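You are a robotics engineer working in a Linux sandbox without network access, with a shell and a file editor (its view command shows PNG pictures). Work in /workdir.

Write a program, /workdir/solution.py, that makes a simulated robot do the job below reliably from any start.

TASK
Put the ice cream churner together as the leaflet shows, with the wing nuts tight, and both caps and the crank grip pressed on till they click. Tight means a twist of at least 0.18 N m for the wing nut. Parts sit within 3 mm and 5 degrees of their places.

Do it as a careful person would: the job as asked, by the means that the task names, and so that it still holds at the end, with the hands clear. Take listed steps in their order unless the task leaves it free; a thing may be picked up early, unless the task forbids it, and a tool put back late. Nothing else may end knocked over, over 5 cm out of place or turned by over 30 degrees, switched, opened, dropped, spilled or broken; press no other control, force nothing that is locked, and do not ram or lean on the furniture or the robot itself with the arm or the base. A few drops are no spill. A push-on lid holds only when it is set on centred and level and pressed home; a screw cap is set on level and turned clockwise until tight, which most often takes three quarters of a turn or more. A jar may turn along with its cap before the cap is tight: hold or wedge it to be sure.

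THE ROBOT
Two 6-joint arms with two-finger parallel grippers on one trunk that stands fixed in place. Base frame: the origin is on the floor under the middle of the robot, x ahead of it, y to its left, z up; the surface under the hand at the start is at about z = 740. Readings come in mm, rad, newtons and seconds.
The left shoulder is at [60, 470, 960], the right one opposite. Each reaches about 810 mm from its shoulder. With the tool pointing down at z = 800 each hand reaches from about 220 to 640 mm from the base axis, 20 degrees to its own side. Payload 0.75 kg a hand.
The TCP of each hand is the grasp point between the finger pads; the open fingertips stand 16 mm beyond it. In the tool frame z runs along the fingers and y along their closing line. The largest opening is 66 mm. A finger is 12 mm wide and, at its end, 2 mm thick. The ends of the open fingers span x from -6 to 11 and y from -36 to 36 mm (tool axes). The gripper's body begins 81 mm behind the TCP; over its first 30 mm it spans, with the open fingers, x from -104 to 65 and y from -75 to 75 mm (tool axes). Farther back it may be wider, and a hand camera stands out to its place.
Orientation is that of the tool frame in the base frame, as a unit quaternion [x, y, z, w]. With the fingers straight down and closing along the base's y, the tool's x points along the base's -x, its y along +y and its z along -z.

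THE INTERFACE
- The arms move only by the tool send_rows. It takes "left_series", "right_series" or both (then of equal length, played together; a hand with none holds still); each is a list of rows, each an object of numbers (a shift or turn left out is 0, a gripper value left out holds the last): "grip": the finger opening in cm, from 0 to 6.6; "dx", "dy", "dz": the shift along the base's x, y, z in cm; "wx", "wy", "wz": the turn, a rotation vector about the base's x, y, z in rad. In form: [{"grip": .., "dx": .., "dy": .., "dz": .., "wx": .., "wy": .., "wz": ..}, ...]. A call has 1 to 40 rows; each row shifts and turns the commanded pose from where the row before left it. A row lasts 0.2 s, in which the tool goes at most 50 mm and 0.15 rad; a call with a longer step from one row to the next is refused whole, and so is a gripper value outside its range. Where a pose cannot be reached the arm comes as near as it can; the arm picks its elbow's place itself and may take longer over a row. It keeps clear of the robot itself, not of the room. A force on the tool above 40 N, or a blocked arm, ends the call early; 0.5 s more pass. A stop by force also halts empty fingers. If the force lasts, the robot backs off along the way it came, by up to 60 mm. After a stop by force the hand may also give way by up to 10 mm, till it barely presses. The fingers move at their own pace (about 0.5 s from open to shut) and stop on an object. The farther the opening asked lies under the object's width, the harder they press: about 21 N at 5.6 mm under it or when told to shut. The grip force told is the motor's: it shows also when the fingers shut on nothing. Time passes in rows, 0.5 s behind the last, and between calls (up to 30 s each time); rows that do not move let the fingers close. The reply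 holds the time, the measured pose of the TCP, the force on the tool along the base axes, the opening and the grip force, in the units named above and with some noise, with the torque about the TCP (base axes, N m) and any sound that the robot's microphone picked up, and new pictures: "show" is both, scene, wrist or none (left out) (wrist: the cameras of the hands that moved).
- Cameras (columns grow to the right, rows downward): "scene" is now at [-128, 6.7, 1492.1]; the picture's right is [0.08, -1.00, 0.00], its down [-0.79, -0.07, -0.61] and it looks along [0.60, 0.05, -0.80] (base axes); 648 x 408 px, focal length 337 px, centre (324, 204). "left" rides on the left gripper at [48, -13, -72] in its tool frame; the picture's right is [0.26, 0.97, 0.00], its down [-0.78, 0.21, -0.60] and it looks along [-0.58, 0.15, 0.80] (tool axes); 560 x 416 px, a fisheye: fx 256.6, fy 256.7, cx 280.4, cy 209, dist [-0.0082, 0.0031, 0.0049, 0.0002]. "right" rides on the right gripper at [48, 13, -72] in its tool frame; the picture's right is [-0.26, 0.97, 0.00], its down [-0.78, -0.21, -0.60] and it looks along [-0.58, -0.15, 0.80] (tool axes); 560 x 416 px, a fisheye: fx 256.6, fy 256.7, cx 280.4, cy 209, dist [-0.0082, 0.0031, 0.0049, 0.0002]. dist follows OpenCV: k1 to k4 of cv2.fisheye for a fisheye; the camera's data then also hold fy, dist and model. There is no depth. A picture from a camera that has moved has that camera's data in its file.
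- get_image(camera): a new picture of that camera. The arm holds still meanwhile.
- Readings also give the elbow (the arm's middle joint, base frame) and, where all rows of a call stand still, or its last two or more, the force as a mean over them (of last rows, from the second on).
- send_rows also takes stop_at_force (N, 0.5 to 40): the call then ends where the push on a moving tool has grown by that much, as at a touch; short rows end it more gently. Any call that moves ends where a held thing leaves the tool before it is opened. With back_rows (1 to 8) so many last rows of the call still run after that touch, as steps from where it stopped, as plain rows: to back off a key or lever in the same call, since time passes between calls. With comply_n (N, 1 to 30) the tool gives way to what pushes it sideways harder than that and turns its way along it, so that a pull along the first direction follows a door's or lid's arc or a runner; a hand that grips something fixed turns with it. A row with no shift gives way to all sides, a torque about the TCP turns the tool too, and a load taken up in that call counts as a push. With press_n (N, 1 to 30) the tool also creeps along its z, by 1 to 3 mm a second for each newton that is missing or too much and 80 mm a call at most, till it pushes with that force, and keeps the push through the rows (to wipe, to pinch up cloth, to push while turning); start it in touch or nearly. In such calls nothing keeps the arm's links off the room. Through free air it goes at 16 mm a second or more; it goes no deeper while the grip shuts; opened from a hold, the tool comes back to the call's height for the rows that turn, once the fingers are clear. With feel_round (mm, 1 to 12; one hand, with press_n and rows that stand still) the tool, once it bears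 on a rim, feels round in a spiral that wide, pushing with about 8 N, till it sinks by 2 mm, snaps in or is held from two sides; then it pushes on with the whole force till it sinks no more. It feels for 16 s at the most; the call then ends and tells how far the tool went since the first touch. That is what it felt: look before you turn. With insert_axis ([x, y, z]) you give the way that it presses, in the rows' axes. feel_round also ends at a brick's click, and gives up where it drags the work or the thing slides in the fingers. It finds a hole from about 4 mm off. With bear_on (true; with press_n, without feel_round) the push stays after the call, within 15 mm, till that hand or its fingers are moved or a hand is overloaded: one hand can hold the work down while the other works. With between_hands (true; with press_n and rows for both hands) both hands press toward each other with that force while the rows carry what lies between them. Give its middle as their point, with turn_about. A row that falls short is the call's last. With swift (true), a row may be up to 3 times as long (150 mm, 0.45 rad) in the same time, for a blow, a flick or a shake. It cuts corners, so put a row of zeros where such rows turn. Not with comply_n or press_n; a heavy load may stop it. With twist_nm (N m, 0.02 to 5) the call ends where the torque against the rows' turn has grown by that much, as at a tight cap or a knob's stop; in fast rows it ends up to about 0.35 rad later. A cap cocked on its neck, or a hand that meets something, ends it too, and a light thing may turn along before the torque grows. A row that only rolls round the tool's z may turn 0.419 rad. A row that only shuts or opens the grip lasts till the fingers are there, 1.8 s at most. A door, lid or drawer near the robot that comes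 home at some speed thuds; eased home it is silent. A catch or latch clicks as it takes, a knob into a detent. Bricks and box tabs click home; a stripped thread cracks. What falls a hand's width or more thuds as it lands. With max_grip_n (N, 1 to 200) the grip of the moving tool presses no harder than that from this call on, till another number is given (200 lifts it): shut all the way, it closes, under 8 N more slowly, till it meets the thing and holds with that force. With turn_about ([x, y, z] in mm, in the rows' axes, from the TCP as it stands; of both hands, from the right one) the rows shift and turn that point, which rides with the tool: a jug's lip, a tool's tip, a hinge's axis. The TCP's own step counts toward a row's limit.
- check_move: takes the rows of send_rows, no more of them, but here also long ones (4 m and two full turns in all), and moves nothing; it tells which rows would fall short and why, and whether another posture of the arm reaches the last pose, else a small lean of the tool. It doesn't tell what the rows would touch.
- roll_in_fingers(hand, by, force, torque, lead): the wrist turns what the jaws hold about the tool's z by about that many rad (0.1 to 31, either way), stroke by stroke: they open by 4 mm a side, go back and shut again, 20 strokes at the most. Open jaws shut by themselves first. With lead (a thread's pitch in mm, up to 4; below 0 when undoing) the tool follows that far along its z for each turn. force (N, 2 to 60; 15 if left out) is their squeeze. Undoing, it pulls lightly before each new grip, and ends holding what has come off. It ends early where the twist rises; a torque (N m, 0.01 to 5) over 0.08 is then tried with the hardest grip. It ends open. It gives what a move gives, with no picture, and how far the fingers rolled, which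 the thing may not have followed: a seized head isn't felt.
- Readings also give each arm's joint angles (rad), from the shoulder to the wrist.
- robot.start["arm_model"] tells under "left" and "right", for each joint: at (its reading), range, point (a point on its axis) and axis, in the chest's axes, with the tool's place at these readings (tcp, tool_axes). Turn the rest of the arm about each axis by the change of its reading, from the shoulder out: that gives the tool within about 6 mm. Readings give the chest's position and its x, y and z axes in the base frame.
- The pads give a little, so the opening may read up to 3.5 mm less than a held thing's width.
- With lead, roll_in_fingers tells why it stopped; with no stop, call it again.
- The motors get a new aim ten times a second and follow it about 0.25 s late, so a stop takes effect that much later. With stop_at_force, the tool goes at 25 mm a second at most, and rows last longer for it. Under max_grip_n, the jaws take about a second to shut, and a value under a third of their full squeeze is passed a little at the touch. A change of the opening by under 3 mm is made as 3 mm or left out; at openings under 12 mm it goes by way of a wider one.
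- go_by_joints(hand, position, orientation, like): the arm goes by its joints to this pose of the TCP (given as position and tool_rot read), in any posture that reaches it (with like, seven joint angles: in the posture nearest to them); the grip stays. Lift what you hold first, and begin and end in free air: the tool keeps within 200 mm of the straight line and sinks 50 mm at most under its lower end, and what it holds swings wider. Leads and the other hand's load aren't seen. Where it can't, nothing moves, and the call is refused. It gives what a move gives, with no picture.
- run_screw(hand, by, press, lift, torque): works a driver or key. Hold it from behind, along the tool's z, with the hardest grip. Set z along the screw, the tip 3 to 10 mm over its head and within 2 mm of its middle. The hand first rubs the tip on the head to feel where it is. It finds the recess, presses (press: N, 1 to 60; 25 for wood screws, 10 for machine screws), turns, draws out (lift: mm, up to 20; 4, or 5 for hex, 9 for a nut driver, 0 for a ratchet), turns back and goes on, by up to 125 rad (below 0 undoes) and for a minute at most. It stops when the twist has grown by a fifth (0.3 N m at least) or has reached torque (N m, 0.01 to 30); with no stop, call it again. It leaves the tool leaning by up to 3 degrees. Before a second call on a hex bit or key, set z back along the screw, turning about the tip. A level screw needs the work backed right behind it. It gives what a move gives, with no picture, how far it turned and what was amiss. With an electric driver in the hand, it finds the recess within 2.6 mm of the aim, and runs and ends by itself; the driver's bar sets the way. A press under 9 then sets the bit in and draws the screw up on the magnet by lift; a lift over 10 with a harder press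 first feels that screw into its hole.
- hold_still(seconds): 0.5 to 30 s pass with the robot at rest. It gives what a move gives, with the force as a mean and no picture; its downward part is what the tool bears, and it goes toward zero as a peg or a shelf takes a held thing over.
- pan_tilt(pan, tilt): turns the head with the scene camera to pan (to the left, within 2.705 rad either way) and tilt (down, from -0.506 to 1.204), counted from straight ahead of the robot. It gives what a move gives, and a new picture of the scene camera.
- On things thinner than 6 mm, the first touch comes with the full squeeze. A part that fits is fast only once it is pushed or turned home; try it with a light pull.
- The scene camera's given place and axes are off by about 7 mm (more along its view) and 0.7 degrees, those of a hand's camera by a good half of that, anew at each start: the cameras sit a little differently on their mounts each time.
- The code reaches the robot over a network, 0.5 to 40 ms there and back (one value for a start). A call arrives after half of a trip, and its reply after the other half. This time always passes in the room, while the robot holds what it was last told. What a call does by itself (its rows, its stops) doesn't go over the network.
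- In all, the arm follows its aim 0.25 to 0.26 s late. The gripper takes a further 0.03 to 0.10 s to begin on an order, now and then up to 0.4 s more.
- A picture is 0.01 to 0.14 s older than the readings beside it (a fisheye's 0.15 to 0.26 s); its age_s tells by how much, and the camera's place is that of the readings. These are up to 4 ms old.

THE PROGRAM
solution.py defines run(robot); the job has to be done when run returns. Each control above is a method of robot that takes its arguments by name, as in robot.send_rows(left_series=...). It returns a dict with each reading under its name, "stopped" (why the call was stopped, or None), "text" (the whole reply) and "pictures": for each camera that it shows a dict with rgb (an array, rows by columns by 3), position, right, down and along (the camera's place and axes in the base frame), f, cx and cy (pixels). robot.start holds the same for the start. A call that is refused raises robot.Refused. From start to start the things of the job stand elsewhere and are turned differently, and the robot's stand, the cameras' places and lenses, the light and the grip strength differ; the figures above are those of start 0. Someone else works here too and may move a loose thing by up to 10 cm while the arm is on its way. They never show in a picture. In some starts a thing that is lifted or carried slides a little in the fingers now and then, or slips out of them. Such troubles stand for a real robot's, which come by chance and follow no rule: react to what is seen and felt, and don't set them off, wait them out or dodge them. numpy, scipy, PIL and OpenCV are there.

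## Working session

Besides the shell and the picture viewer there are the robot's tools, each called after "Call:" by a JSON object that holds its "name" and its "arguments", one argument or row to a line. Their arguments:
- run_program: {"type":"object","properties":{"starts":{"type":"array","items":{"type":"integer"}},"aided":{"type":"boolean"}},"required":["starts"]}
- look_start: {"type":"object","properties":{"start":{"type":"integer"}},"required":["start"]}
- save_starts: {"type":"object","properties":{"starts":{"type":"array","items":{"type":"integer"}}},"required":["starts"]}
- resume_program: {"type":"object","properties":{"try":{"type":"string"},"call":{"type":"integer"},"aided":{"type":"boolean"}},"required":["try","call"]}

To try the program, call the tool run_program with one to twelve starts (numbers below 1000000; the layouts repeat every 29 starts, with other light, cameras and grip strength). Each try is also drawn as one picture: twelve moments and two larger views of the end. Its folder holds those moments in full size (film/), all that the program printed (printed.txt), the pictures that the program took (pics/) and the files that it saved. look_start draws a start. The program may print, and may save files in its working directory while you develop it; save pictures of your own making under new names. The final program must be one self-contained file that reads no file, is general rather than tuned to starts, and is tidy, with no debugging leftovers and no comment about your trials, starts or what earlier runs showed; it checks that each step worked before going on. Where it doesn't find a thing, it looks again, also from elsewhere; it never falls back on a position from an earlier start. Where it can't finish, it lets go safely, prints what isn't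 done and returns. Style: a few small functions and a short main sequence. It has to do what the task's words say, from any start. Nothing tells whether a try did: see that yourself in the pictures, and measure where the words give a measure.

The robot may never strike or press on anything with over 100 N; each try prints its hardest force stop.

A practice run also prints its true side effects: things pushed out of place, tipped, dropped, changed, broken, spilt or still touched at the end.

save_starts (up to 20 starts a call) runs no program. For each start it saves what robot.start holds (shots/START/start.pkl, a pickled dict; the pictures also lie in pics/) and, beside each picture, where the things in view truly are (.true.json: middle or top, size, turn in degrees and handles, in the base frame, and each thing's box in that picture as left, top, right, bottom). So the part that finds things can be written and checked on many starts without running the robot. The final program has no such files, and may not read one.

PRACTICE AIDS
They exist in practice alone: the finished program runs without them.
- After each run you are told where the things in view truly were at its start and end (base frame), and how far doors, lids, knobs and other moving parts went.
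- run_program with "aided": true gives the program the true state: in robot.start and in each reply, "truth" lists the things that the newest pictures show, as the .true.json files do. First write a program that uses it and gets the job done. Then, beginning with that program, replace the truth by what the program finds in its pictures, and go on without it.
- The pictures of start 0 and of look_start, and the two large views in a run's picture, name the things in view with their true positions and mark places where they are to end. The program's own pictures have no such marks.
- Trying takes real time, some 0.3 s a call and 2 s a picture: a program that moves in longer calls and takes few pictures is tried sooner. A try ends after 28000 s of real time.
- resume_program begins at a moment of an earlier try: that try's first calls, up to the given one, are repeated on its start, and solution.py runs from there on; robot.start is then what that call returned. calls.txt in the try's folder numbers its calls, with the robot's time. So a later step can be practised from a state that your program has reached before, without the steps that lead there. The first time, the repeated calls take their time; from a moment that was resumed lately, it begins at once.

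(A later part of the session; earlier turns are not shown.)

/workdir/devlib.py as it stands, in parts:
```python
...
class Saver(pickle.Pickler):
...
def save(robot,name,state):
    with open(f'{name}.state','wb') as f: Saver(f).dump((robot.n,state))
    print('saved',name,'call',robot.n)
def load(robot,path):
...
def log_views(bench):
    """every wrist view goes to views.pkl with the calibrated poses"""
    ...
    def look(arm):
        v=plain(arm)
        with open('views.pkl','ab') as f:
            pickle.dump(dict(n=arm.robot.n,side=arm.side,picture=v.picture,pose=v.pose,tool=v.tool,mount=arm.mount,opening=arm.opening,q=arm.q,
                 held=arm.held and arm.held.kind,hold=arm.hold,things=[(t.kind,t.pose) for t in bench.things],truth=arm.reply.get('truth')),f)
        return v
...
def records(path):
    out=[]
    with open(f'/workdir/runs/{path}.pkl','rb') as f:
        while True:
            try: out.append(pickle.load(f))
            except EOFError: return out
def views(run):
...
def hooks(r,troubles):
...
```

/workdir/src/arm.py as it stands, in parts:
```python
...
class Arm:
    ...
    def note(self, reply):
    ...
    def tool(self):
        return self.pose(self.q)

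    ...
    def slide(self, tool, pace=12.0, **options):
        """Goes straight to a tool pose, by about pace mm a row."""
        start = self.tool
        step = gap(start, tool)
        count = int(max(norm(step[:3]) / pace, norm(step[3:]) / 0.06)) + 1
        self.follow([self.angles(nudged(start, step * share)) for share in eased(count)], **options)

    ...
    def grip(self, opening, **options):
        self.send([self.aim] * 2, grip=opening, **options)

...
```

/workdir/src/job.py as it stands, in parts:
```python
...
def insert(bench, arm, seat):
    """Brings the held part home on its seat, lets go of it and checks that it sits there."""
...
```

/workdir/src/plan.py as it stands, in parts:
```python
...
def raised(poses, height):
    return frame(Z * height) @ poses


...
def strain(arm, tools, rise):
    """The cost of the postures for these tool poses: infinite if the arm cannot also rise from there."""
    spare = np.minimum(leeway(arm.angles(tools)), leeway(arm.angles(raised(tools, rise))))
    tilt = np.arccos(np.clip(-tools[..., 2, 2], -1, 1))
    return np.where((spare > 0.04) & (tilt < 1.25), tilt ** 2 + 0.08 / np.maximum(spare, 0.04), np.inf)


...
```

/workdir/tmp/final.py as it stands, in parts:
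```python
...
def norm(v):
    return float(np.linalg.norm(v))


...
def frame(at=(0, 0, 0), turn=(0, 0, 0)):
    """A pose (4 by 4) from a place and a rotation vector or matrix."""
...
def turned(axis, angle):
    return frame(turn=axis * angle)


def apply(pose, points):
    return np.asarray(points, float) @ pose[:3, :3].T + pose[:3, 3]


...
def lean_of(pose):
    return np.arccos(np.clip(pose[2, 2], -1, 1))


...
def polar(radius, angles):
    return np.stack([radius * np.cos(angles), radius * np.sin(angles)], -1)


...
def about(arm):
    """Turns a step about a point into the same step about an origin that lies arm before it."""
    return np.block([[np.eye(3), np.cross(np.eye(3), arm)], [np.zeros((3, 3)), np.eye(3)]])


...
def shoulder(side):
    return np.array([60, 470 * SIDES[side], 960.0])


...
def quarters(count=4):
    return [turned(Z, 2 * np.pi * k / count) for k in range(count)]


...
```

```bash
cd /workdir; export OMP_NUM_THREADS=1 OPENBLAS_NUM_THREADS=1; cat > tmp/f1.py <<'EOF'
import sys; sys.path.insert(0,'/workdir')
from devlib import *
from job import *
V=views('044_start5'); v=V[125]
print('tool',v.tool[:3,3],v.tool[:3,2],v.opening)
S=SHAPES['pack']
res=[]
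for flip,corner in zip(quarters(2),CORNERS):
  for up in (0,np.pi):
    for lean in np.arange(-0.2,1.3,0.15):
        hold=frame(STUB,Z*up)@turned(Y,np.pi-lean)@flip@frame(-corner)
        pose=v.tool@inv(hold)
        spread=about(apply(pose,STUB)-pose[:3,3])@np.diag([2,2,2,0.1,0.1,0.1])
        f=Fit(v,S,pose,spread)
        res.append((f.score,up,lean,lean_of(f.pose),f.pose[:3,2],apply(f.pose,S.points)[:,2].min(),apply(inv(v.tool),apply(f.pose,STUB))))
for r in sorted(res,key=lambda r:-r[0])[:8]: print(r)
for s in records('044_start5/sends'):
    if 114<s['n']<131: print(s['n'],s['t'],s['w'],s['text'][-80:] if 'heard' in s['text'] else '')
EOF
python3 tmp/f1.py
```

```text
tool [444.85 284.24 851.08] [-0.29  0.03 -0.96] 8.5
(np.float64(0.4226280678282706), 0, np.float64(0.39999999999999997), np.float64(0.2607449422581411), array([-0.12, -0.23,  0.97]), np.float64(730.7362357053426), array([-4.93,  2.46, 18.14]))
(np.float64(0.24633815576158055), 0, np.float64(0.7), np.float64(0.3964882651735821), array([-0.39, -0.01,  0.92]), np.float64(741.473068272407), array([-2.  , -0.17, 15.3 ]))
(np.float64(0.24273836400514215), 0, np.float64(1.15), np.float64(1.0038224897878842), array([-0.82,  0.19,  0.54]), np.float64(774.3594072492051), array([-3.65, -1.18, 14.79]))
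(np.float64(0.23795018434953075), 0, np.float64(1.0), np.float64(0.7575942757315679), array([-0.68,  0.06,  0.73]), np.float64(756.9140050379298), array([-2.09,  0.08, 15.86]))
(np.float64(0.23057811341085588), 3.141592653589793, np.float64(0.39999999999999997), np.float64(0.1750245427606496), array([-0.16, -0.08,  0.98]), np.float64(734.0848559391649), array([-1.7 , -0.22, 15.02]))
(np.float64(0.21191082282643603), 3.141592653589793, np.float64(1.15), np.float64(0.9563742623515469), array([-0.81, -0.1 ,  0.58]), np.float64(762.9338105173222), array([-1.99, -1.11, 14.86]))
(np.float64(0.20325342594190038), 0, np.float64(0.09999999999999998), np.float64(0.07241409465078112), array([0.04, 0.06, 1.  ]), np.float64(735.2689708384437), array([-2.09, -0.45, 15.75]))
(np.float64(0.20077177151246922), 0, np.float64(0.8500000000000001), np.float64(0.4580033723301988), array([-0.44, -0.02,  0.9 ]), np.float64(744.1837034417495), array([-1.63, -0.41, 14.58]))
115 346.1 [ 3.5  -1.8  -1.3  -0.06  0.01  0.  ] 
116 346.8 [ 2.7  -1.7  -1.2  -0.08  0.   -0.06] 
117 348.1 [-0.4  -0.9  -1.6  -0.04  0.   -0.07] 
118 349.7 [-2.2   1.6  -1.   -0.06 -0.03 -0.02] 
119 351.8 [ 1.2  -0.1   3.4   0.05  0.01 -0.02] 
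120 354.0 [ 0.8  -1.4   2.2   0.08  0.01  0.01] 
121 356.1 [ 1.5  -0.2   1.8  -0.01 -0.03 -0.01] 
122 357.4 [-3.2   2.9  -0.2  -0.1  -0.04 -0.02] 
123 358.6 [-2.2   0.8   1.2   0.13 -0.05  0.13] 
124 362.5 [-2.6   1.6  -1.1   0.   -0.03  0.03] 
125 363.3 [-3.1   1.   -1.5   0.04 -0.08  0.02] 
126 364.4 [-1.7   0.3   0.    0.18  0.06  0.08] 
127 365.6 [-1.9   0.8   0.4  -0.04  0.09 -0.05] 
128 367.1 [ 1.4  -0.6  -1.7  -0.02 -0.08  0.  ] 
129 368.3 [-4.6   2.7  -1.7  -0.05 -0.09 -0.01] 
130 369.0 [-3.5   1.5  -2.1  -0.11 -0.08 -0.02] 
```

```bash
cd /workdir; cat src/hand.py src/things.py; cat src/kine.py | head -60; sed -n 120,128p runs/044_start5/calls.txt | cut -c1-200; sed -n 1,3p runs/044_start5/calls.txt | cut -c1-200
```

```text
from shapes import *
from kine import *


# ---------------------------------------------------------------- the hand (tool frame)

PINCH = np.array([2.7, 0, 13.0])
WEDGE = [(7.6, 0, 16.7), (-2.1, 0, 16.5), (-27.4, 6.9, -53.2), (17.2, 5.6, -35), (7.6, 1.7, 16.7),
         (-2.1, 1.7, 16.5), (17.7, 24.7, -35), (-27.4, 24, -53.2)]
KNUCKLE = [(x, y, z) for y in (6, 26.5) for x, z in
           ((17.5, -36), (24, -45), (25.5, -52), (22, -58), (18, -81), (-22, -81), (-27.4, -56))]


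def camera_mount(side):
    s = SIDES[side]
    axes = np.array([[0.2565 * s, 0.9666, 0], [-0.7757, 0.2057 * s, -0.5966], [-0.5766, 0.1531 * s, 0.8025]])
    return frame((48.3, -12.8 * s, -72.1), Rotation.from_matrix(axes.T).as_matrix())


def both_fingers(corners, opening):
    return [(np.array(corners) + Y * opening / 2) * (1, s, 1) for s in (1, -1)]


@cache
def fingers(opening, piece=tuple(WEDGE)):
    return Shape(*[Hull(corners) for corners in both_fingers(piece, opening)], spacing=1.2)


def mask_fingers(view, mount, opening):
    """Marks the pixels that show the fingers as not clear."""
    for piece in (WEDGE, KNUCKLE):
        points = fingers(round(opening), tuple(piece)).points
        for finger in (points[points[:, 1] >= 0], points[points[:, 1] <= 0]):
            view.cover(apply(view.pose @ inv(mount), finger))
from fit import *
from parts import *


# ---------------------------------------------------------------- finding the parts

STANDING, LYING, ON_ITS_HUB = np.eye(4), turned(X, np.pi / 2), turned(X, 1.69)
Kind = namedtuple("Kind", "count tint period starts stances")
KINDS = {  # the turn after which a kind looks the same, the turns to try, and how it may lie, as laid out first
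    "tub": Kind(1, "wood", np.pi, 8, [STANDING]),
    "pack": Kind(4, "blue", 2 * np.pi, 6, [STANDING, turned(Y, np.pi / 2), turned(Y, -np.pi / 2)]),
    "large gear": Kind(1, "brass", 2 * np.pi, 1, [STANDING]), "lid": Kind(1, "white", 0, 1, [STANDING]),
    "bridge": Kind(1, "red", 2 * np.pi, 4, [STANDING]), "can": Kind(1, "dark", 0, 1, [STANDING, LYING]),
    "dasher": Kind(1, "white", np.pi / 2, 3, [STANDING, LYING @ turned(Z, np.pi / 4)]),
    "small gear": Kind(1, "brass", np.pi / 2, 1, [STANDING]), "rest": Kind(1, "wood", np.pi, 4, [STANDING]),
    "grip": Kind(1, "wood", 0, 1, [LYING, STANDING]), "white cap": Kind(1, "white", 0, 1, [STANDING, LYING]),
    "black cap": Kind(1, "dark", 0, 1, [STANDING, LYING]),
    "nut": Kind(2, "steel", np.pi, 4, [ON_ITS_HUB, STANDING])}
ALIKE = {"large gear": quarters(32), "small gear": quarters(12)[:3], "grip": [np.eye(4), frame(Z * 45, X * np.pi)]}
CLICKING = ("grip", "black cap", "white cap")
CELL = 4.0
GROUND = lattice((100, -800), (1000, 900), CELL)


class Thing:
    seated = tight = False
    score = votes = 0

    def __init__(self, kind, pose):
        self.kind, self.shape, self.pose = kind, SHAPES[kind], pose

    @property
    def middle(self):
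        return apply(self.pose, self.shape.middle)

    @property
    def movable(self):
        return not self.seated and self.kind not in ("tub", "rest")

    @property
    def done(self):
        return self.tight if self.kind in ("nut", *CLICKING) else self.seated

    @property
    def least(self):
        """The share of its edges that pictures have to show for it to count as there."""
        return {"tub": 0.28, "can": 0.28, "dasher": 0.34, "bridge": 0.32}.get(self.kind, 0.37)

    def freedom(self, shift, swing):
        """The spread of its pose as it lies on the table, on something else or in its seat."""
        perched = self.kind == "bridge" or apply(self.pose, self.shape.points)[:, 2].min() > TABLE + 6
        loose, lying = 0.5 * (perched and not self.seated), lean_of(self.pose) > 0.7
        spins = bool(KINDS[self.kind].period or lying)
        spread = np.diag([shift, shift, shift * loose, swing * loose, swing * loose, swing * spins])
        if self.kind == "bridge" and self.seated:
            spread[3:, 3] = 0.06 * self.pose[:3, 0]
        if lying and KINDS[self.kind].period:
            spread[3:, 3] = 0.1 * self.pose[:3, 2]
        return about(self.middle - self.pose[:3, 3]) @ spread[:, spread.any(0)]

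    def square_up(self):
        """Takes a nut on its side to lie with level wings, as it will between the fingers."""
        if self.kind == "nut" and lean_of(self.pose) > 0.7:
            lying = upright(0, 0, np.arctan2(self.pose[0, 2], -self.pose[1, 2]), TABLE + 7.35) @ ON_ITS_HUB
            self.pose = frame((self.middle - apply(lying, self.shape.middle)) * (1, 1, 0)) @ lying


def orient(views, thing, others=()):
    """Chooses among the poses in which a thing looks nearly alike, by its last solid, which tells them apart."""
    if thing.kind not in ALIKE:
        return
    sign, votes = Shape(thing.shape.solids[-1], spacing=0.5), np.zeros(len(ALIKE[thing.kind]))
    for i, turn in enumerate(ALIKE[thing.kind]):
        pose = thing.pose @ turn
        if thing.kind == "grip":
            pose = Fit(views, sign, pose, (1, 1, 0.5, 0, 0, 0), others, wide=False).pose
        for view in views:
            trace = Trace(view, sign, pose, [(thing.shape, pose), *others], 2000)
            if len(trace.index):
                votes[i] += (trace.misfits(1.2)[1] - 0.2) @ trace.lengths
    best = (thing.votes + votes).argmax()
    thing.pose, thing.votes = thing.pose @ ALIKE[thing.kind][best], np.roll(thing.votes + votes, -best)


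def solids(things, but=None):
    return [(t.shape, t.pose) for t in things if t is not but]


def on_plan(plan, points):
    """What a plan of the ground holds at these points."""
    return sample(plan, (points[..., 1::-1] - GROUND[0, 0, ::-1]) / CELL)


class Table:
    """A plan of the table: where it is bare, and where it is open, that is clear of the leaflet."""

    def __init__(self, views):
        seen = np.sort([sample(v.colour("table") * v.clear, v.pixels(level(GROUND, TABLE))) for v in views], 0)
        self.bare = seen[-1 - len(views) // 8:].mean(0)
        bare = cv2.morphologyEx(np.uint8(self.bare > 0.4), cv2.MORPH_OPEN, np.ones((5, 5)))
        outline = max(cv2.findContours(bare, cv2.RETR_EXTERNAL, cv2.CHAIN_APPROX_SIMPLE)[0], key=cv2.contourArea)
        self.top = cv2.fillConvexPoly(bare * 0, cv2.convexHull(outline), 1)
        hidden = (1 - bare) * (GROUND[..., 0] > 560) * np.maximum.accumulate(self.top)
        self.leaflet = cv2.morphologyEx(hidden, cv2.MORPH_OPEN, np.ones((10, 85)), borderValue=0)
        self.leaflet = np.maximum.accumulate(cv2.dilate(self.leaflet, np.ones((5, 25))) * hidden)
        self.open = self.vacant = cv2.erode(self.top * (1 - self.leaflet), np.ones((3, 3)))

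    def avoid(self, point):
        """Keeps whatever covers the table near a point from being taken as room to set things down."""
        covered = cv2.morphologyEx(np.uint8(self.bare < 0.4), cv2.MORPH_OPEN, np.ones((2, 2)))
        self.vacant = self.vacant * (1 - covered * (np.linalg.norm(GROUND - point[:2], axis=2) < 125))


def unexplained(view, table, things):
    """Which pixels show neither the room nor the robot nor one of these things."""
    free = view.clear * on_plan(table.open, view.on_level(lattice((0, 0), view.clear.shape, 1)[..., ::-1], TABLE))
    for thing in things:
        for solid in thing.shape.solids:
            pixels = view.pixels(apply(thing.pose, solid.ends[:, 0]))
            if abs(pixels).max() < 1500:
                cv2.fillConvexPoly(free, cv2.convexHull(np.int32(pixels)), 0)
    return np.float32(cv2.erode(free, np.ones((3, 3))))


def guesses(views, table, kind, known, stance, shaded):
    """Poses on the table in which a thing of that kind would cover its colour, the best first."""
    shape, rng = SHAPES[kind], np.random.default_rng(0)
    body = shape.filling[:60] if kind != "can" else level(np.r_[circle(38, 12), circle(15, 4)], 114)
    height = TABLE - apply(stance, shape.points)[:, 2].min() + 12 * (kind == "bridge")
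    lying = frame((*-apply(stance, body).mean(0)[:2], height)) @ stance
    body, outline = apply(lying, body), apply(lying, shape.points)
    ring = outline[(outline[:, :2] @ circle(1, 12).T).argmax(0)] + level(circle(7, 12), 0)
    masks = [unexplained(view, table, known) for view in views]
    layers = [np.dstack([view.colour(KINDS[kind].tint, shaded) * mask, mask]) for view, mask in zip(views, masks)]

    def paint(points):
        like, seen = sum(sample(layer, view.pixels(points)) for view, layer in zip(views, layers)).T
        return (like / (seen + 0.3 * np.sqrt(len(views)))).T

    def merit(places):
        turns, shifts = Rotation.from_rotvec(places[:, 2:] * -Z).as_matrix(), level(places[:, None, :2], 0)
        return paint(body @ turns + shifts).mean(1) * (0.1 + on_plan(table.bare, ring @ turns + shifts).mean(1))

    size = np.linalg.norm(body[:, :2], axis=1).mean()
    heat = cv2.GaussianBlur(paint(level(GROUND, body[:, 2].mean())), (0, 0), size / CELL / 2) * table.open
    peaks = np.argwhere((heat == cv2.dilate(heat, np.ones((int(size / 3) + 5,) * 2))) & (heat > 0.04))
    found = []
    for cell in peaks[np.argsort(-heat[tuple(peaks.T)])][:8]:
        places = np.c_[GROUND[tuple(cell)] + rng.normal(0, 2 + size / 4, (300, 2)), rng.uniform(0, 7, 300)]
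        places = np.repeat(places[np.argsort(-merit(places))[:10]], 20, 0) + rng.normal(0, (2, 2, 0.1), (200, 3))
        merits = merit(places)
        found.append((merits.max(), upright(*places[merits.argmax()], 0) @ lying))
    return sorted(found, key=lambda guess: -guess[0])


def best_views(views, thing, count):
    """The views that show most of the thing."""
    points = apply(thing.pose, thing.shape.filling[:30])
    shown = [sample(v.clear, v.pixels(points)).mean() ** 2 / norm(v.pose[:3, 3] - thing.middle) for v in views]
    return [views[i] for i in np.argsort(shown)[::-1][:count]]


def settle(views, thing, others, shift, swing, all_round=False):
    """Fits a thing to the views, if asked from several turns about its middle, and tells how well it fits."""
    views, fits, kind = best_views(views, thing, 4), [], KINDS[thing.kind]
    period, starts = (2 * np.pi, 2 * kind.starts) if lean_of(thing.pose) > 0.7 else (kind.period, kind.starts)
    for angle in np.arange(starts if all_round else 1) * period / starts:
        start = Thing(thing.kind, frame(thing.middle, Z * angle) @ frame(-thing.middle) @ thing.pose)
        fits.append(Fit(views, thing.shape, start.pose, start.freedom(shift, swing), solids(others, thing)))
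    best = max(fits, key=lambda fit: fit.score)
    unhidden = sum(len(Trace(view, thing.shape, best.pose).index) for view in views)
    thing.pose, thing.score = best.pose, best.score * min(1, best.seen / (0.6 * unhidden + 1))
    return thing.score


def find(views, table, kind, known, stances, shaded=False):
    """One more thing of a kind, or None if the views show none."""
    found = []
    for stance in stances:
        options, tried = guesses(views, table, kind, known, stance, shaded), []
        for merit, pose in options:
            if merit > 0.4 * options[0][0] and not any(thing.score > 0.52 for _, thing in tried):
                thing = Thing(kind, pose)
                score = settle(views, thing, known, 8, 0.25, all_round=True)
                tried.append((merit * score ** 3 * (1.4 if stance is stances[0] else 1), thing))
        found += tried
    thing = max(found, key=lambda pair: pair[0], default=(0, None))[1]
    return thing if thing and thing.score > thing.least + 0.03 else None
from geom import *


# ---------------------------------------------------------------- kinematics

SIDES = {"left": 1, "right": -1}
UPPER, FORE, HAND = np.array([59.55, 0, 300]), 300.0, 199.75
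LOWEST = np.array([-2.6, -1.5, 0.40, -2.0, 0.15, -2.95])
HIGHEST = np.array([2.6, 1.24, 2.9, 2.0, 2.1, 2.95])


def shoulder(side):
    return np.array([60, 470 * SIDES[side], 960.0])


def links(side, q):
    """The frames of the six joints and of the tool."""
    steps = ((shoulder(side), Z, q[0]), (0 * X, Y, q[1]), (UPPER, Y, q[2] - np.pi / 2), (0 * X, X, q[3]),
             (FORE * X, Y, q[4]), (0 * X, X, q[5]), (HAND * X, Y, np.pi / 2))
    frames = [np.eye(4)]
    for at, axis, angle in steps:
        frames.append(frames[-1] @ frame(at, axis * angle))
    return frames[1:]


def forward(side, q):
    return links(side, q)[-1]


def jacobian(side, q):
    *joints, tool = links(side, q)
    axes = [joint[:3, i] for joint, i in zip(joints, (2, 1, 1, 0, 1, 0))]
    return np.array([np.r_[np.cross(a, tool[:3, 3] - j[:3, 3]), a] for a, j in zip(axes, joints)]).T


def backward(side, tools):
    """The joint angles for one tool pose or an array of them, with the elbow up and the wrist bent down."""
    x, y, z = np.moveaxis(tools[..., :3, 3] - HAND * tools[..., :3, 2] - shoulder(side), -1, 0)
    upper, crank, span = norm(UPPER), np.arctan2(UPPER[0], UPPER[2]), np.sqrt(x * x + y * y + z * z)
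    lift = np.arccos(np.clip((upper ** 2 + span ** 2 - FORE ** 2) / (2 * upper * span), -1, 1))
    fold = np.arccos(np.clip((upper ** 2 + FORE ** 2 - span ** 2) / (2 * upper * FORE), -1, 1))
    q = [np.arctan2(y, x), np.arctan2(np.hypot(x, y), z) - lift - crank, np.pi - fold + crank]
    c0, s0, c, s = np.cos(q[0]), np.sin(q[0]), np.sin(q[1] + q[2]), -np.cos(q[1] + q[2])
    forearm = np.moveaxis([[c0 * c, s0 * c, -s], [-s0, c0, 0 * s], [c0 * s, s0 * s, c]], (0, 1), (-2, -1))
    m = forearm @ tools[..., :3, :3]
    return np.stack(q + [np.arctan2(m[..., 1, 2], -m[..., 2, 2]), np.arccos(np.clip(m[..., 0, 2], -1, 1)),
                         np.arctan2(m[..., 0, 1], -m[..., 0, 0])], -1)


def leeway(q):
    """How far a posture is from the nearest joint limit (rad, below zero if beyond it)."""
    return np.minimum(q - LOWEST, HIGHEST - q).min(-1)


def tool_pose(at, heading, tilt=0.0, roll=0.0):
    """The tool pointing down, tilted toward the heading, then rolled about its own axis."""
    return frame(at, Z * heading) @ turned(Y, np.pi - tilt) @ turned(Z, roll)
120 354.0 s send_rows
121 356.1 s send_rows
122 357.4 s send_rows
123 358.6 s send_rows
124 362.5 s send_rows
125 363.3 s send_rows
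126 364.4 s send_rows
127 365.6 s send_rows
128 367.1 s send_rows
1 0.8 s go_by_joints
2 1.5 s go_by_joints
3 5.1 s send_rows
```

```bash
cd /workdir; cat >> devlib.py <<'EOF'
def load_at(robot,path,call):
    """a saved state, with the arms as they were after a later call of that run"""
    r,bench=load(robot,path); r.n=call
    for arm in bench.arms:
        R=[d for d in records(path.split('/')[0]+'/sends') if d['side']==arm.side and d['n']<=call]
        arm.note(robot.start)
        if R: arm.aim,arm.trim=R[-1]['aims'][-1],R[-1]['trim']
    return r,bench
def true_packs(reply):
    T=reply['truth']['things'] if isinstance(reply['truth'],dict) else reply['truth']
    return [t for t in T if 'pack' in t['name']]
EOF
cat > solution.py <<'EOF'
import sys; sys.path.insert(0,'/workdir')
from devlib import *
import job
from job import *
def run(robot):
    r,bench=load_at(robot,'044_start5/m113',124); log_views(bench); hooks(r,10)
    arm=bench.arms[0]
    def tell(w):
        arm.look()
        stub=apply(arm.tool,CORNERS[0]); stub2=apply(arm.tool,CORNERS[1])
        t=min(true_packs(arm.reply),key=lambda t:norm(np.array(t['middle'])-stub))
        print(w,r.n,'stub',stub,stub2,'middle-stub',np.array(t['middle'])-stub,np.array(t['middle'])-stub2,{k:t[k] for k in t if k not in ('box','name')},arm.opening,arm.reply['left_grip_force'],flush=True)
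    tell('raised')
    arm.slide(raised(arm.tool,12)); tell('lifted')
    for f in (15,8,5,3,2):
        arm.grip(0,max_grip_n=f); tell(f'grip {f}')
EOF
```

```text
(no output)
```

Call:
{"name": "resume_program", "arguments": {
  "try": "044_start5",
  "call": 124,
  "aided": true
}}

```text
start 5: the program crashed; ended at 363 s after 1 calls; force stops 0; side effects: ch pack3 is still touched; picture: runs/045_start5/film.png
truly, at the start (base frame, mm): churn tub middle [325.0, 117.0, 823.0], turned -166.0 degrees; cold pack middle [513.0, 512.0, 789.0], turned -180.0 degrees; cold pack middle [361.0, 560.0, 789.0], turned -32.0 degrees; cold pack middle [556.0, 394.0, 789.0], turned 128.0 degrees; cold pack middle [467.0, 275.0, 789.0], turned 129.0 degrees; churn can middle [395.0, 439.0, 797.0], turned 8.0 degrees; churn dasher middle [246.0, 289.0, 826.0], turned 177.0 degrees; churn lid middle [240.0, 470.0, 753.0], turned -116.0 degrees; churn bridge middle [472.0, -157.0, 773.0], turned -83.0 degrees; small gear middle [521.0, 47.0, 750.0], turned 56.0 degrees; large gear middle [345.0, -238.0, 754.0], turned -1.0 degrees; wing nut middle [265.0, -362.0, 746.0], turned 109.0 degrees; wing nut middle [290.0, -91.0, 746.0], turned 53.0 degrees; white shaft cap middle [411.0, -12.0, 748.0], turned -27.0 degrees; black axle cap middle [371.0, -340.0, 748.0], turned 75.0 degrees; wooden crank grip middle [304.0, -150.0, 749.0], turned -178.0 degrees
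truly, at the end (base frame, mm): churn tub middle [325.0, 117.0, 823.0], turned -166.0 degrees; cold pack middle [576.0, 512.0, 756.0], turned -180.0 degrees; cold pack middle [304.0, 596.0, 756.0], turned 148.0 degrees; cold pack middle [556.0, 394.0, 789.0], turned 128.0 degrees; cold pack middle [467.0, 283.0, 792.0], turned -160.0 degrees; churn can middle [395.0, 439.0, 797.0], turned 8.0 degrees; churn dasher middle [246.0, 289.0, 826.0], turned 177.0 degrees; churn lid middle [240.0, 470.0, 753.0], turned -116.0 degrees; churn bridge middle [472.0, -157.0, 773.0], turned -83.0 degrees; small gear middle [521.0, 47.0, 750.0], turned 56.0 degrees; large gear middle [345.0, -238.0, 754.0], turned -1.0 degrees; wing nut middle [265.0, -362.0, 746.0], turned 109.0 degrees; wing nut middle [290.0, -91.0, 746.0], turned 53.0 degrees; white shaft cap middle [411.0, -12.0, 748.0], turned -27.0 degrees; black axle cap middle [371.0, -340.0, 748.0], turned 75.0 degrees; wooden crank grip middle [304.0, -150.0, 749.0], turned -178.0 degrees
Traceback (most recent call last):
  File "solution.py", line 13, in run
    tell('raised')
    ~~~~^^^^^^^^^^
  File "solution.py", line 11, in tell
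    t=min(true_packs(arm.reply),key=lambda t:norm(np.array(t['middle'])-stub))
  File "solution.py", line 11, in <lambda>
    t=min(true_packs(arm.reply),key=lambda t:norm(np.array(t['middle'])-stub))
                                                           ~^^^^^^^^^^
KeyError: 'middle'
```

```bash
cd /workdir; f=$(ls shots/*/pics/*.true.json | head -1); python3 -c "
import json,sys
d=json.load(open('$f')); print(type(d)); T=d['things'] if isinstance(d,dict) else d
print([t for t in T if 'pack' in t['name']][:1])"
```

```text
<class 'dict'>
[{'name': 'cold pack', 'centre': [655.0, 193.0, 789.0], 'size': [31.0, 84.0, 99.0], 'yaw': 162.0, 'tilt': 0, 'foot_top_z': [740.0, 839.0], 'box': [204, 230, 253, 276]}]
```

```bash
cd /workdir; sed -i "s/t\['middle'\]/t['centre']/g" solution.py
```

```text
(no output)
```

Call:
{"name": "resume_program", "arguments": {
  "try": "044_start5",
  "call": 124,
  "aided": true
}}

```text
start 5: the program crashed; ended at 369 s after 6 calls; force stops 0; side effects: none; picture: runs/046_start5/film.png
truly, at the start (base frame, mm): churn tub middle [325.0, 117.0, 823.0], turned -166.0 degrees; cold pack middle [513.0, 512.0, 789.0], turned -180.0 degrees; cold pack middle [361.0, 560.0, 789.0], turned -32.0 degrees; cold pack middle [556.0, 394.0, 789.0], turned 128.0 degrees; cold pack middle [467.0, 275.0, 789.0], turned 129.0 degrees; churn can middle [395.0, 439.0, 797.0], turned 8.0 degrees; churn dasher middle [246.0, 289.0, 826.0], turned 177.0 degrees; churn lid middle [240.0, 470.0, 753.0], turned -116.0 degrees; churn bridge middle [472.0, -157.0, 773.0], turned -83.0 degrees; small gear middle [521.0, 47.0, 750.0], turned 56.0 degrees; large gear middle [345.0, -238.0, 754.0], turned -1.0 degrees; wing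 nut middle [265.0, -362.0, 746.0], turned 109.0 degrees; wing nut middle [290.0, -91.0, 746.0], turned 53.0 degrees; white shaft cap middle [411.0, -12.0, 748.0], turned -27.0 degrees; black axle cap middle [371.0, -340.0, 748.0], turned 75.0 degrees; wooden crank grip middle [304.0, -150.0, 749.0], turned -178.0 degrees
truly, at the end (base frame, mm): churn tub middle [325.0, 117.0, 823.0], turned -166.0 degrees; cold pack middle [576.0, 512.0, 756.0], turned -180.0 degrees; cold pack middle [304.0, 596.0, 756.0], turned 148.0 degrees; cold pack middle [556.0, 394.0, 789.0], turned 128.0 degrees; cold pack middle [439.0, 288.0, 790.0], turned -157.0 degrees; churn can middle [395.0, 439.0, 797.0], turned 8.0 degrees; churn dasher middle [246.0, 289.0, 826.0], turned 177.0 degrees; churn lid middle [240.0, 470.0, 753.0], turned -116.0 degrees; churn bridge middle [472.0, -157.0, 773.0], turned -83.0 degrees; small gear middle [521.0, 47.0, 750.0], turned 56.0 degrees; large gear middle [345.0, -238.0, 754.0], turned -1.0 degrees; wing nut middle [265.0, -362.0, 746.0], turned 109.0 degrees; wing nut middle [290.0, -91.0, 746.0], turned 53.0 degrees; white shaft cap middle [411.0, -12.0, 748.0], turned -27.0 degrees; black axle cap middle [371.0, -340.0, 748.0], turned 75.0 degrees; wooden crank grip middle [304.0, -150.0, 749.0], turned -178.0 degrees
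raised 125 stub [434.26 285.01 839.11] [442.06 284.74 836.93] middle-stub [ 32.74  -2.01 -47.11] [ 24.94  -1.74 -44.93] {'centre': [467.0, 283.0, 792.0], 'size': [31.0, 84.0, 99.0], 'yaw': -160.0, 'tilt': 22, 'foot_top_z': [736.0, 848.0]} 8.5 32.2
lifted 127 stub [433.2  287.87 846.64] [440.98 287.63 844.4 ] middle-stub [ 32.8   -1.87 -47.64] [ 25.02  -1.63 -45.4 ] {'centre': [466.0, 286.0, 799.0], 'size': [31.0, 84.0, 99.0], 'yaw': -160.0, 'tilt': 21, 'foot_top_z': [743.0, 855.0]} 8.5 31.9
grip 15 129 stub [432.69 288.02 847.07] [440.47 287.77 844.81] middle-stub [ 24.31  -2.02 -51.07] [ 16.53  -1.77 -48.81] {'centre': [457.0, 286.0, 796.0], 'size': [31.0, 84.0, 99.0], 'yaw': -160.0, 'tilt': 10, 'foot_top_z': [742.0, 849.0]} 8.8 16.6
Traceback (most recent call last):
  File "solution.py", line 16, in run
    arm.grip(0,max_grip_n=f); tell(f'grip {f}')
    ~~~~~~~~^^^^^^^^^^^^^^^^
  File "/workdir/src/arm.py", line 163, in grip
    self.send([self.aim] * 2, grip=opening, **options)
    ~~~~~~~~~^^^^^^^^^^^^^^^^^^^^^^^^^^^^^^^^^^^^^^^^^
  File "/workdir/devlib.py", line 55, in logged
    try: send(arm,aims,*a,**k)
         ~~~~^^^^^^^^^^^^^^^^^
  File "/workdir/src/arm.py", line 95, in send
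    raise Lost(self.stopped)
arm.Lost: stopped in row 2 (left hand): the held thing left the tool; the commanded pose is now the measured one
```

```bash
cd /workdir; export OMP_NUM_THREADS=1 OPENBLAS_NUM_THREADS=1; cat layouts.py | head -30; cat > tmp/f2.py <<'EOF'
import sys; sys.path.insert(0,'/workdir')
from devlib import *
from job import *
import json,glob
_,bench=load(None,'044_start5/m113')
# where do packs stand
P=[]
seen=set()
for f in sorted(glob.glob('shots/*/pics/*scene.true.json')):
    s=int(f.split('/')[1])%29
    if s in seen: continue
    seen.add(s)
    for t in json.load(open(f))['things']:
        if 'pack' in t['name']: P.append((*t['centre'][:2],np.radians(t['yaw'])))
P=np.array(P); print(len(seen),len(P))
d=np.min([np.linalg.norm(P[:,:2]-shoulder(s)[:2],axis=1) for s in SIDES],0)
print(np.percentile(d,[0,10,25,50,75,90,100]), P[:,:2].min(0),P[:,:2].max(0))
np.save('tmp/packs.npy',P)
arm=bench.arms[0]
for r in range(250,720,40):
    row=[]
    for rel in np.radians(np.arange(0,181,30)):
        stub=np.r_[shoulder('left')[:2]+polar(r,-0.3),755]; ok=[]
        for first in (1.35,1.2,0.95):
          for sway in (0,0.3,-0.3,0.6,-0.6):
            along=np.r_[polar(1,-0.3+rel),0]
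            pose=frame((0,0,0),np.c_[-Z,np.cross(along,-Z),along]); pose=frame(stub-apply(pose,STUB))@pose
            for flip,corner in zip(quarters(2),CORNERS):
                tool=pose@frame(STUB,Z*sway)@turned(Y,np.pi-first)@flip@frame(-corner)
                if np.isfinite(strain(arm,tool[None],40))[0]: ok.append(first)
        row.append(sorted(set(ok)))
    print(r,row)
EOF
python3 tmp/f2.py
```

```text
import json,collections,numpy as np
def layout(s):
    th={}
    for c in ['scene','left','right']:
        for t in json.load(open(f'/workdir/shots/{s%29}/pics/000_{c}.true.json'))['things']:
            th[(t['name'],tuple(t['centre']))]=t
    return list(th.values())
if __name__=='__main__':
    import cv2
    D=collections.defaultdict(list)
    M=np.full((5*330,6*460,3),255,np.uint8)
    col={'churn tub':(20,80,160),'cold pack':(255,100,0),'churn can':(120,120,120),'churn dasher':(200,0,200),'churn lid':(200,200,0),'churn bridge':(0,0,255),'small gear':(0,180,220),'large gear':(0,180,220),'wing nut':(0,150,0),'white shaft cap':(180,180,180),'black axle cap':(0,0,0),'wooden crank grip':(20,80,160),'wooden rest':(0,255,0)}
    for s in range(29):
        r,c=divmod(s,6); im=M[r*330:r*330+330,c*460:c*460+460]
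        P=lambda x,y:(int(230-y*.3),int(310-x*.3))
        cv2.putText(im,str(s),(5,20),0,.7,(0,0,0),2); cv2.rectangle(im,(0,0),(459,329),(0,0,0),1)
        for sy in(470,-470): cv2.circle(im,P(60,sy),int(585*.3),(200,200,200),1)
        for t in layout(s):
            x,y,z=t['centre']; dl=np.hypot(x-60,y-470); dr=np.hypot(x-60,y+470)
            D[t['name']].append((int(min(dl,dr)),s,'L' if dl<dr else 'R'))
            a=np.radians(t['yaw']); sx,sy=t['size'][:2]
            if t['name']=='wooden crank grip': sx=45
            if t['name']=='churn tub':
                cv2.circle(im,P(x,y),int(78*.3),col[t['name']],2); sy=20
            if sx==sy: cv2.circle(im,P(x,y),max(2,int(sx*.15)),col[t['name']],-1)
            else:
                pts=[P(x+i*sx/2*np.cos(a)-j*sy/2*np.sin(a),y+i*sx/2*np.sin(a)+j*sy/2*np.cos(a)) for i,j in[(1,1),(1,-1),(-1,-1),(-1,1)]]
                cv2.fillPoly(im,[np.array(pts)],col[t['name']])
    cv2.imwrite('tmp/a.png',cv2.resize(M,None,fx=.72,fy=.72,interpolation=cv2.INTER_AREA))
    for n,l in D.items():
29 116
[211.55 364.9  457.76 516.83 608.06 650.06 727.79] [248. -36.] [770. 723.]
250 [[0.95, 1.2, 1.35], [0.95, 1.2, 1.35], [0.95, 1.2, 1.35], [0.95, 1.2, 1.35], [0.95, 1.2, 1.35], [0.95, 1.2, 1.35], [0.95, 1.2, 1.35]]
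290 [[0.95, 1.2, 1.35], [0.95, 1.2, 1.35], [0.95, 1.2, 1.35], [0.95, 1.2, 1.35], [0.95, 1.2, 1.35], [0.95, 1.2, 1.35], [0.95, 1.2, 1.35]]
330 [[0.95, 1.2, 1.35], [0.95, 1.2, 1.35], [0.95, 1.2, 1.35], [0.95, 1.2, 1.35], [0.95, 1.2, 1.35], [0.95, 1.2, 1.35], [0.95, 1.2, 1.35]]
370 [[0.95, 1.2, 1.35], [0.95, 1.2, 1.35], [0.95, 1.2, 1.35], [0.95, 1.2, 1.35], [0.95, 1.2, 1.35], [0.95, 1.2, 1.35], [0.95, 1.2, 1.35]]
410 [[0.95, 1.2, 1.35], [0.95, 1.2, 1.35], [0.95, 1.2, 1.35], [0.95, 1.2, 1.35], [0.95, 1.2, 1.35], [0.95, 1.2, 1.35], [0.95, 1.2, 1.35]]
450 [[0.95, 1.2, 1.35], [0.95, 1.2, 1.35], [0.95, 1.2, 1.35], [0.95, 1.2, 1.35], [0.95, 1.2, 1.35], [0.95, 1.2, 1.35], [0.95, 1.2, 1.35]]
490 [[1.2, 1.35], [0.95, 1.2, 1.35], [0.95, 1.2, 1.35], [0.95, 1.2, 1.35], [0.95, 1.2, 1.35], [0.95, 1.2, 1.35], [0.95, 1.2, 1.35]]
530 [[1.35], [1.2, 1.35], [0.95, 1.2, 1.35], [0.95, 1.2, 1.35], [0.95, 1.2, 1.35], [0.95, 1.2, 1.35], [0.95, 1.2, 1.35]]
570 [[], [1.35], [0.95, 1.2, 1.35], [0.95, 1.2, 1.35], [0.95, 1.2, 1.35], [0.95, 1.2, 1.35], [0.95, 1.2, 1.35]]
610 [[], [], [1.2, 1.35], [0.95, 1.2, 1.35], [0.95, 1.2, 1.35], [0.95, 1.2, 1.35], [0.95, 1.2, 1.35]]
650 [[], [], [1.35], [0.95, 1.2, 1.35], [0.95, 1.2, 1.35], [0.95, 1.2, 1.35], [0.95, 1.2]]
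690 [[], [], [], [1.2, 1.35], [0.95, 1.2, 1.35], [0.95, 1.2], [0.95]]
```

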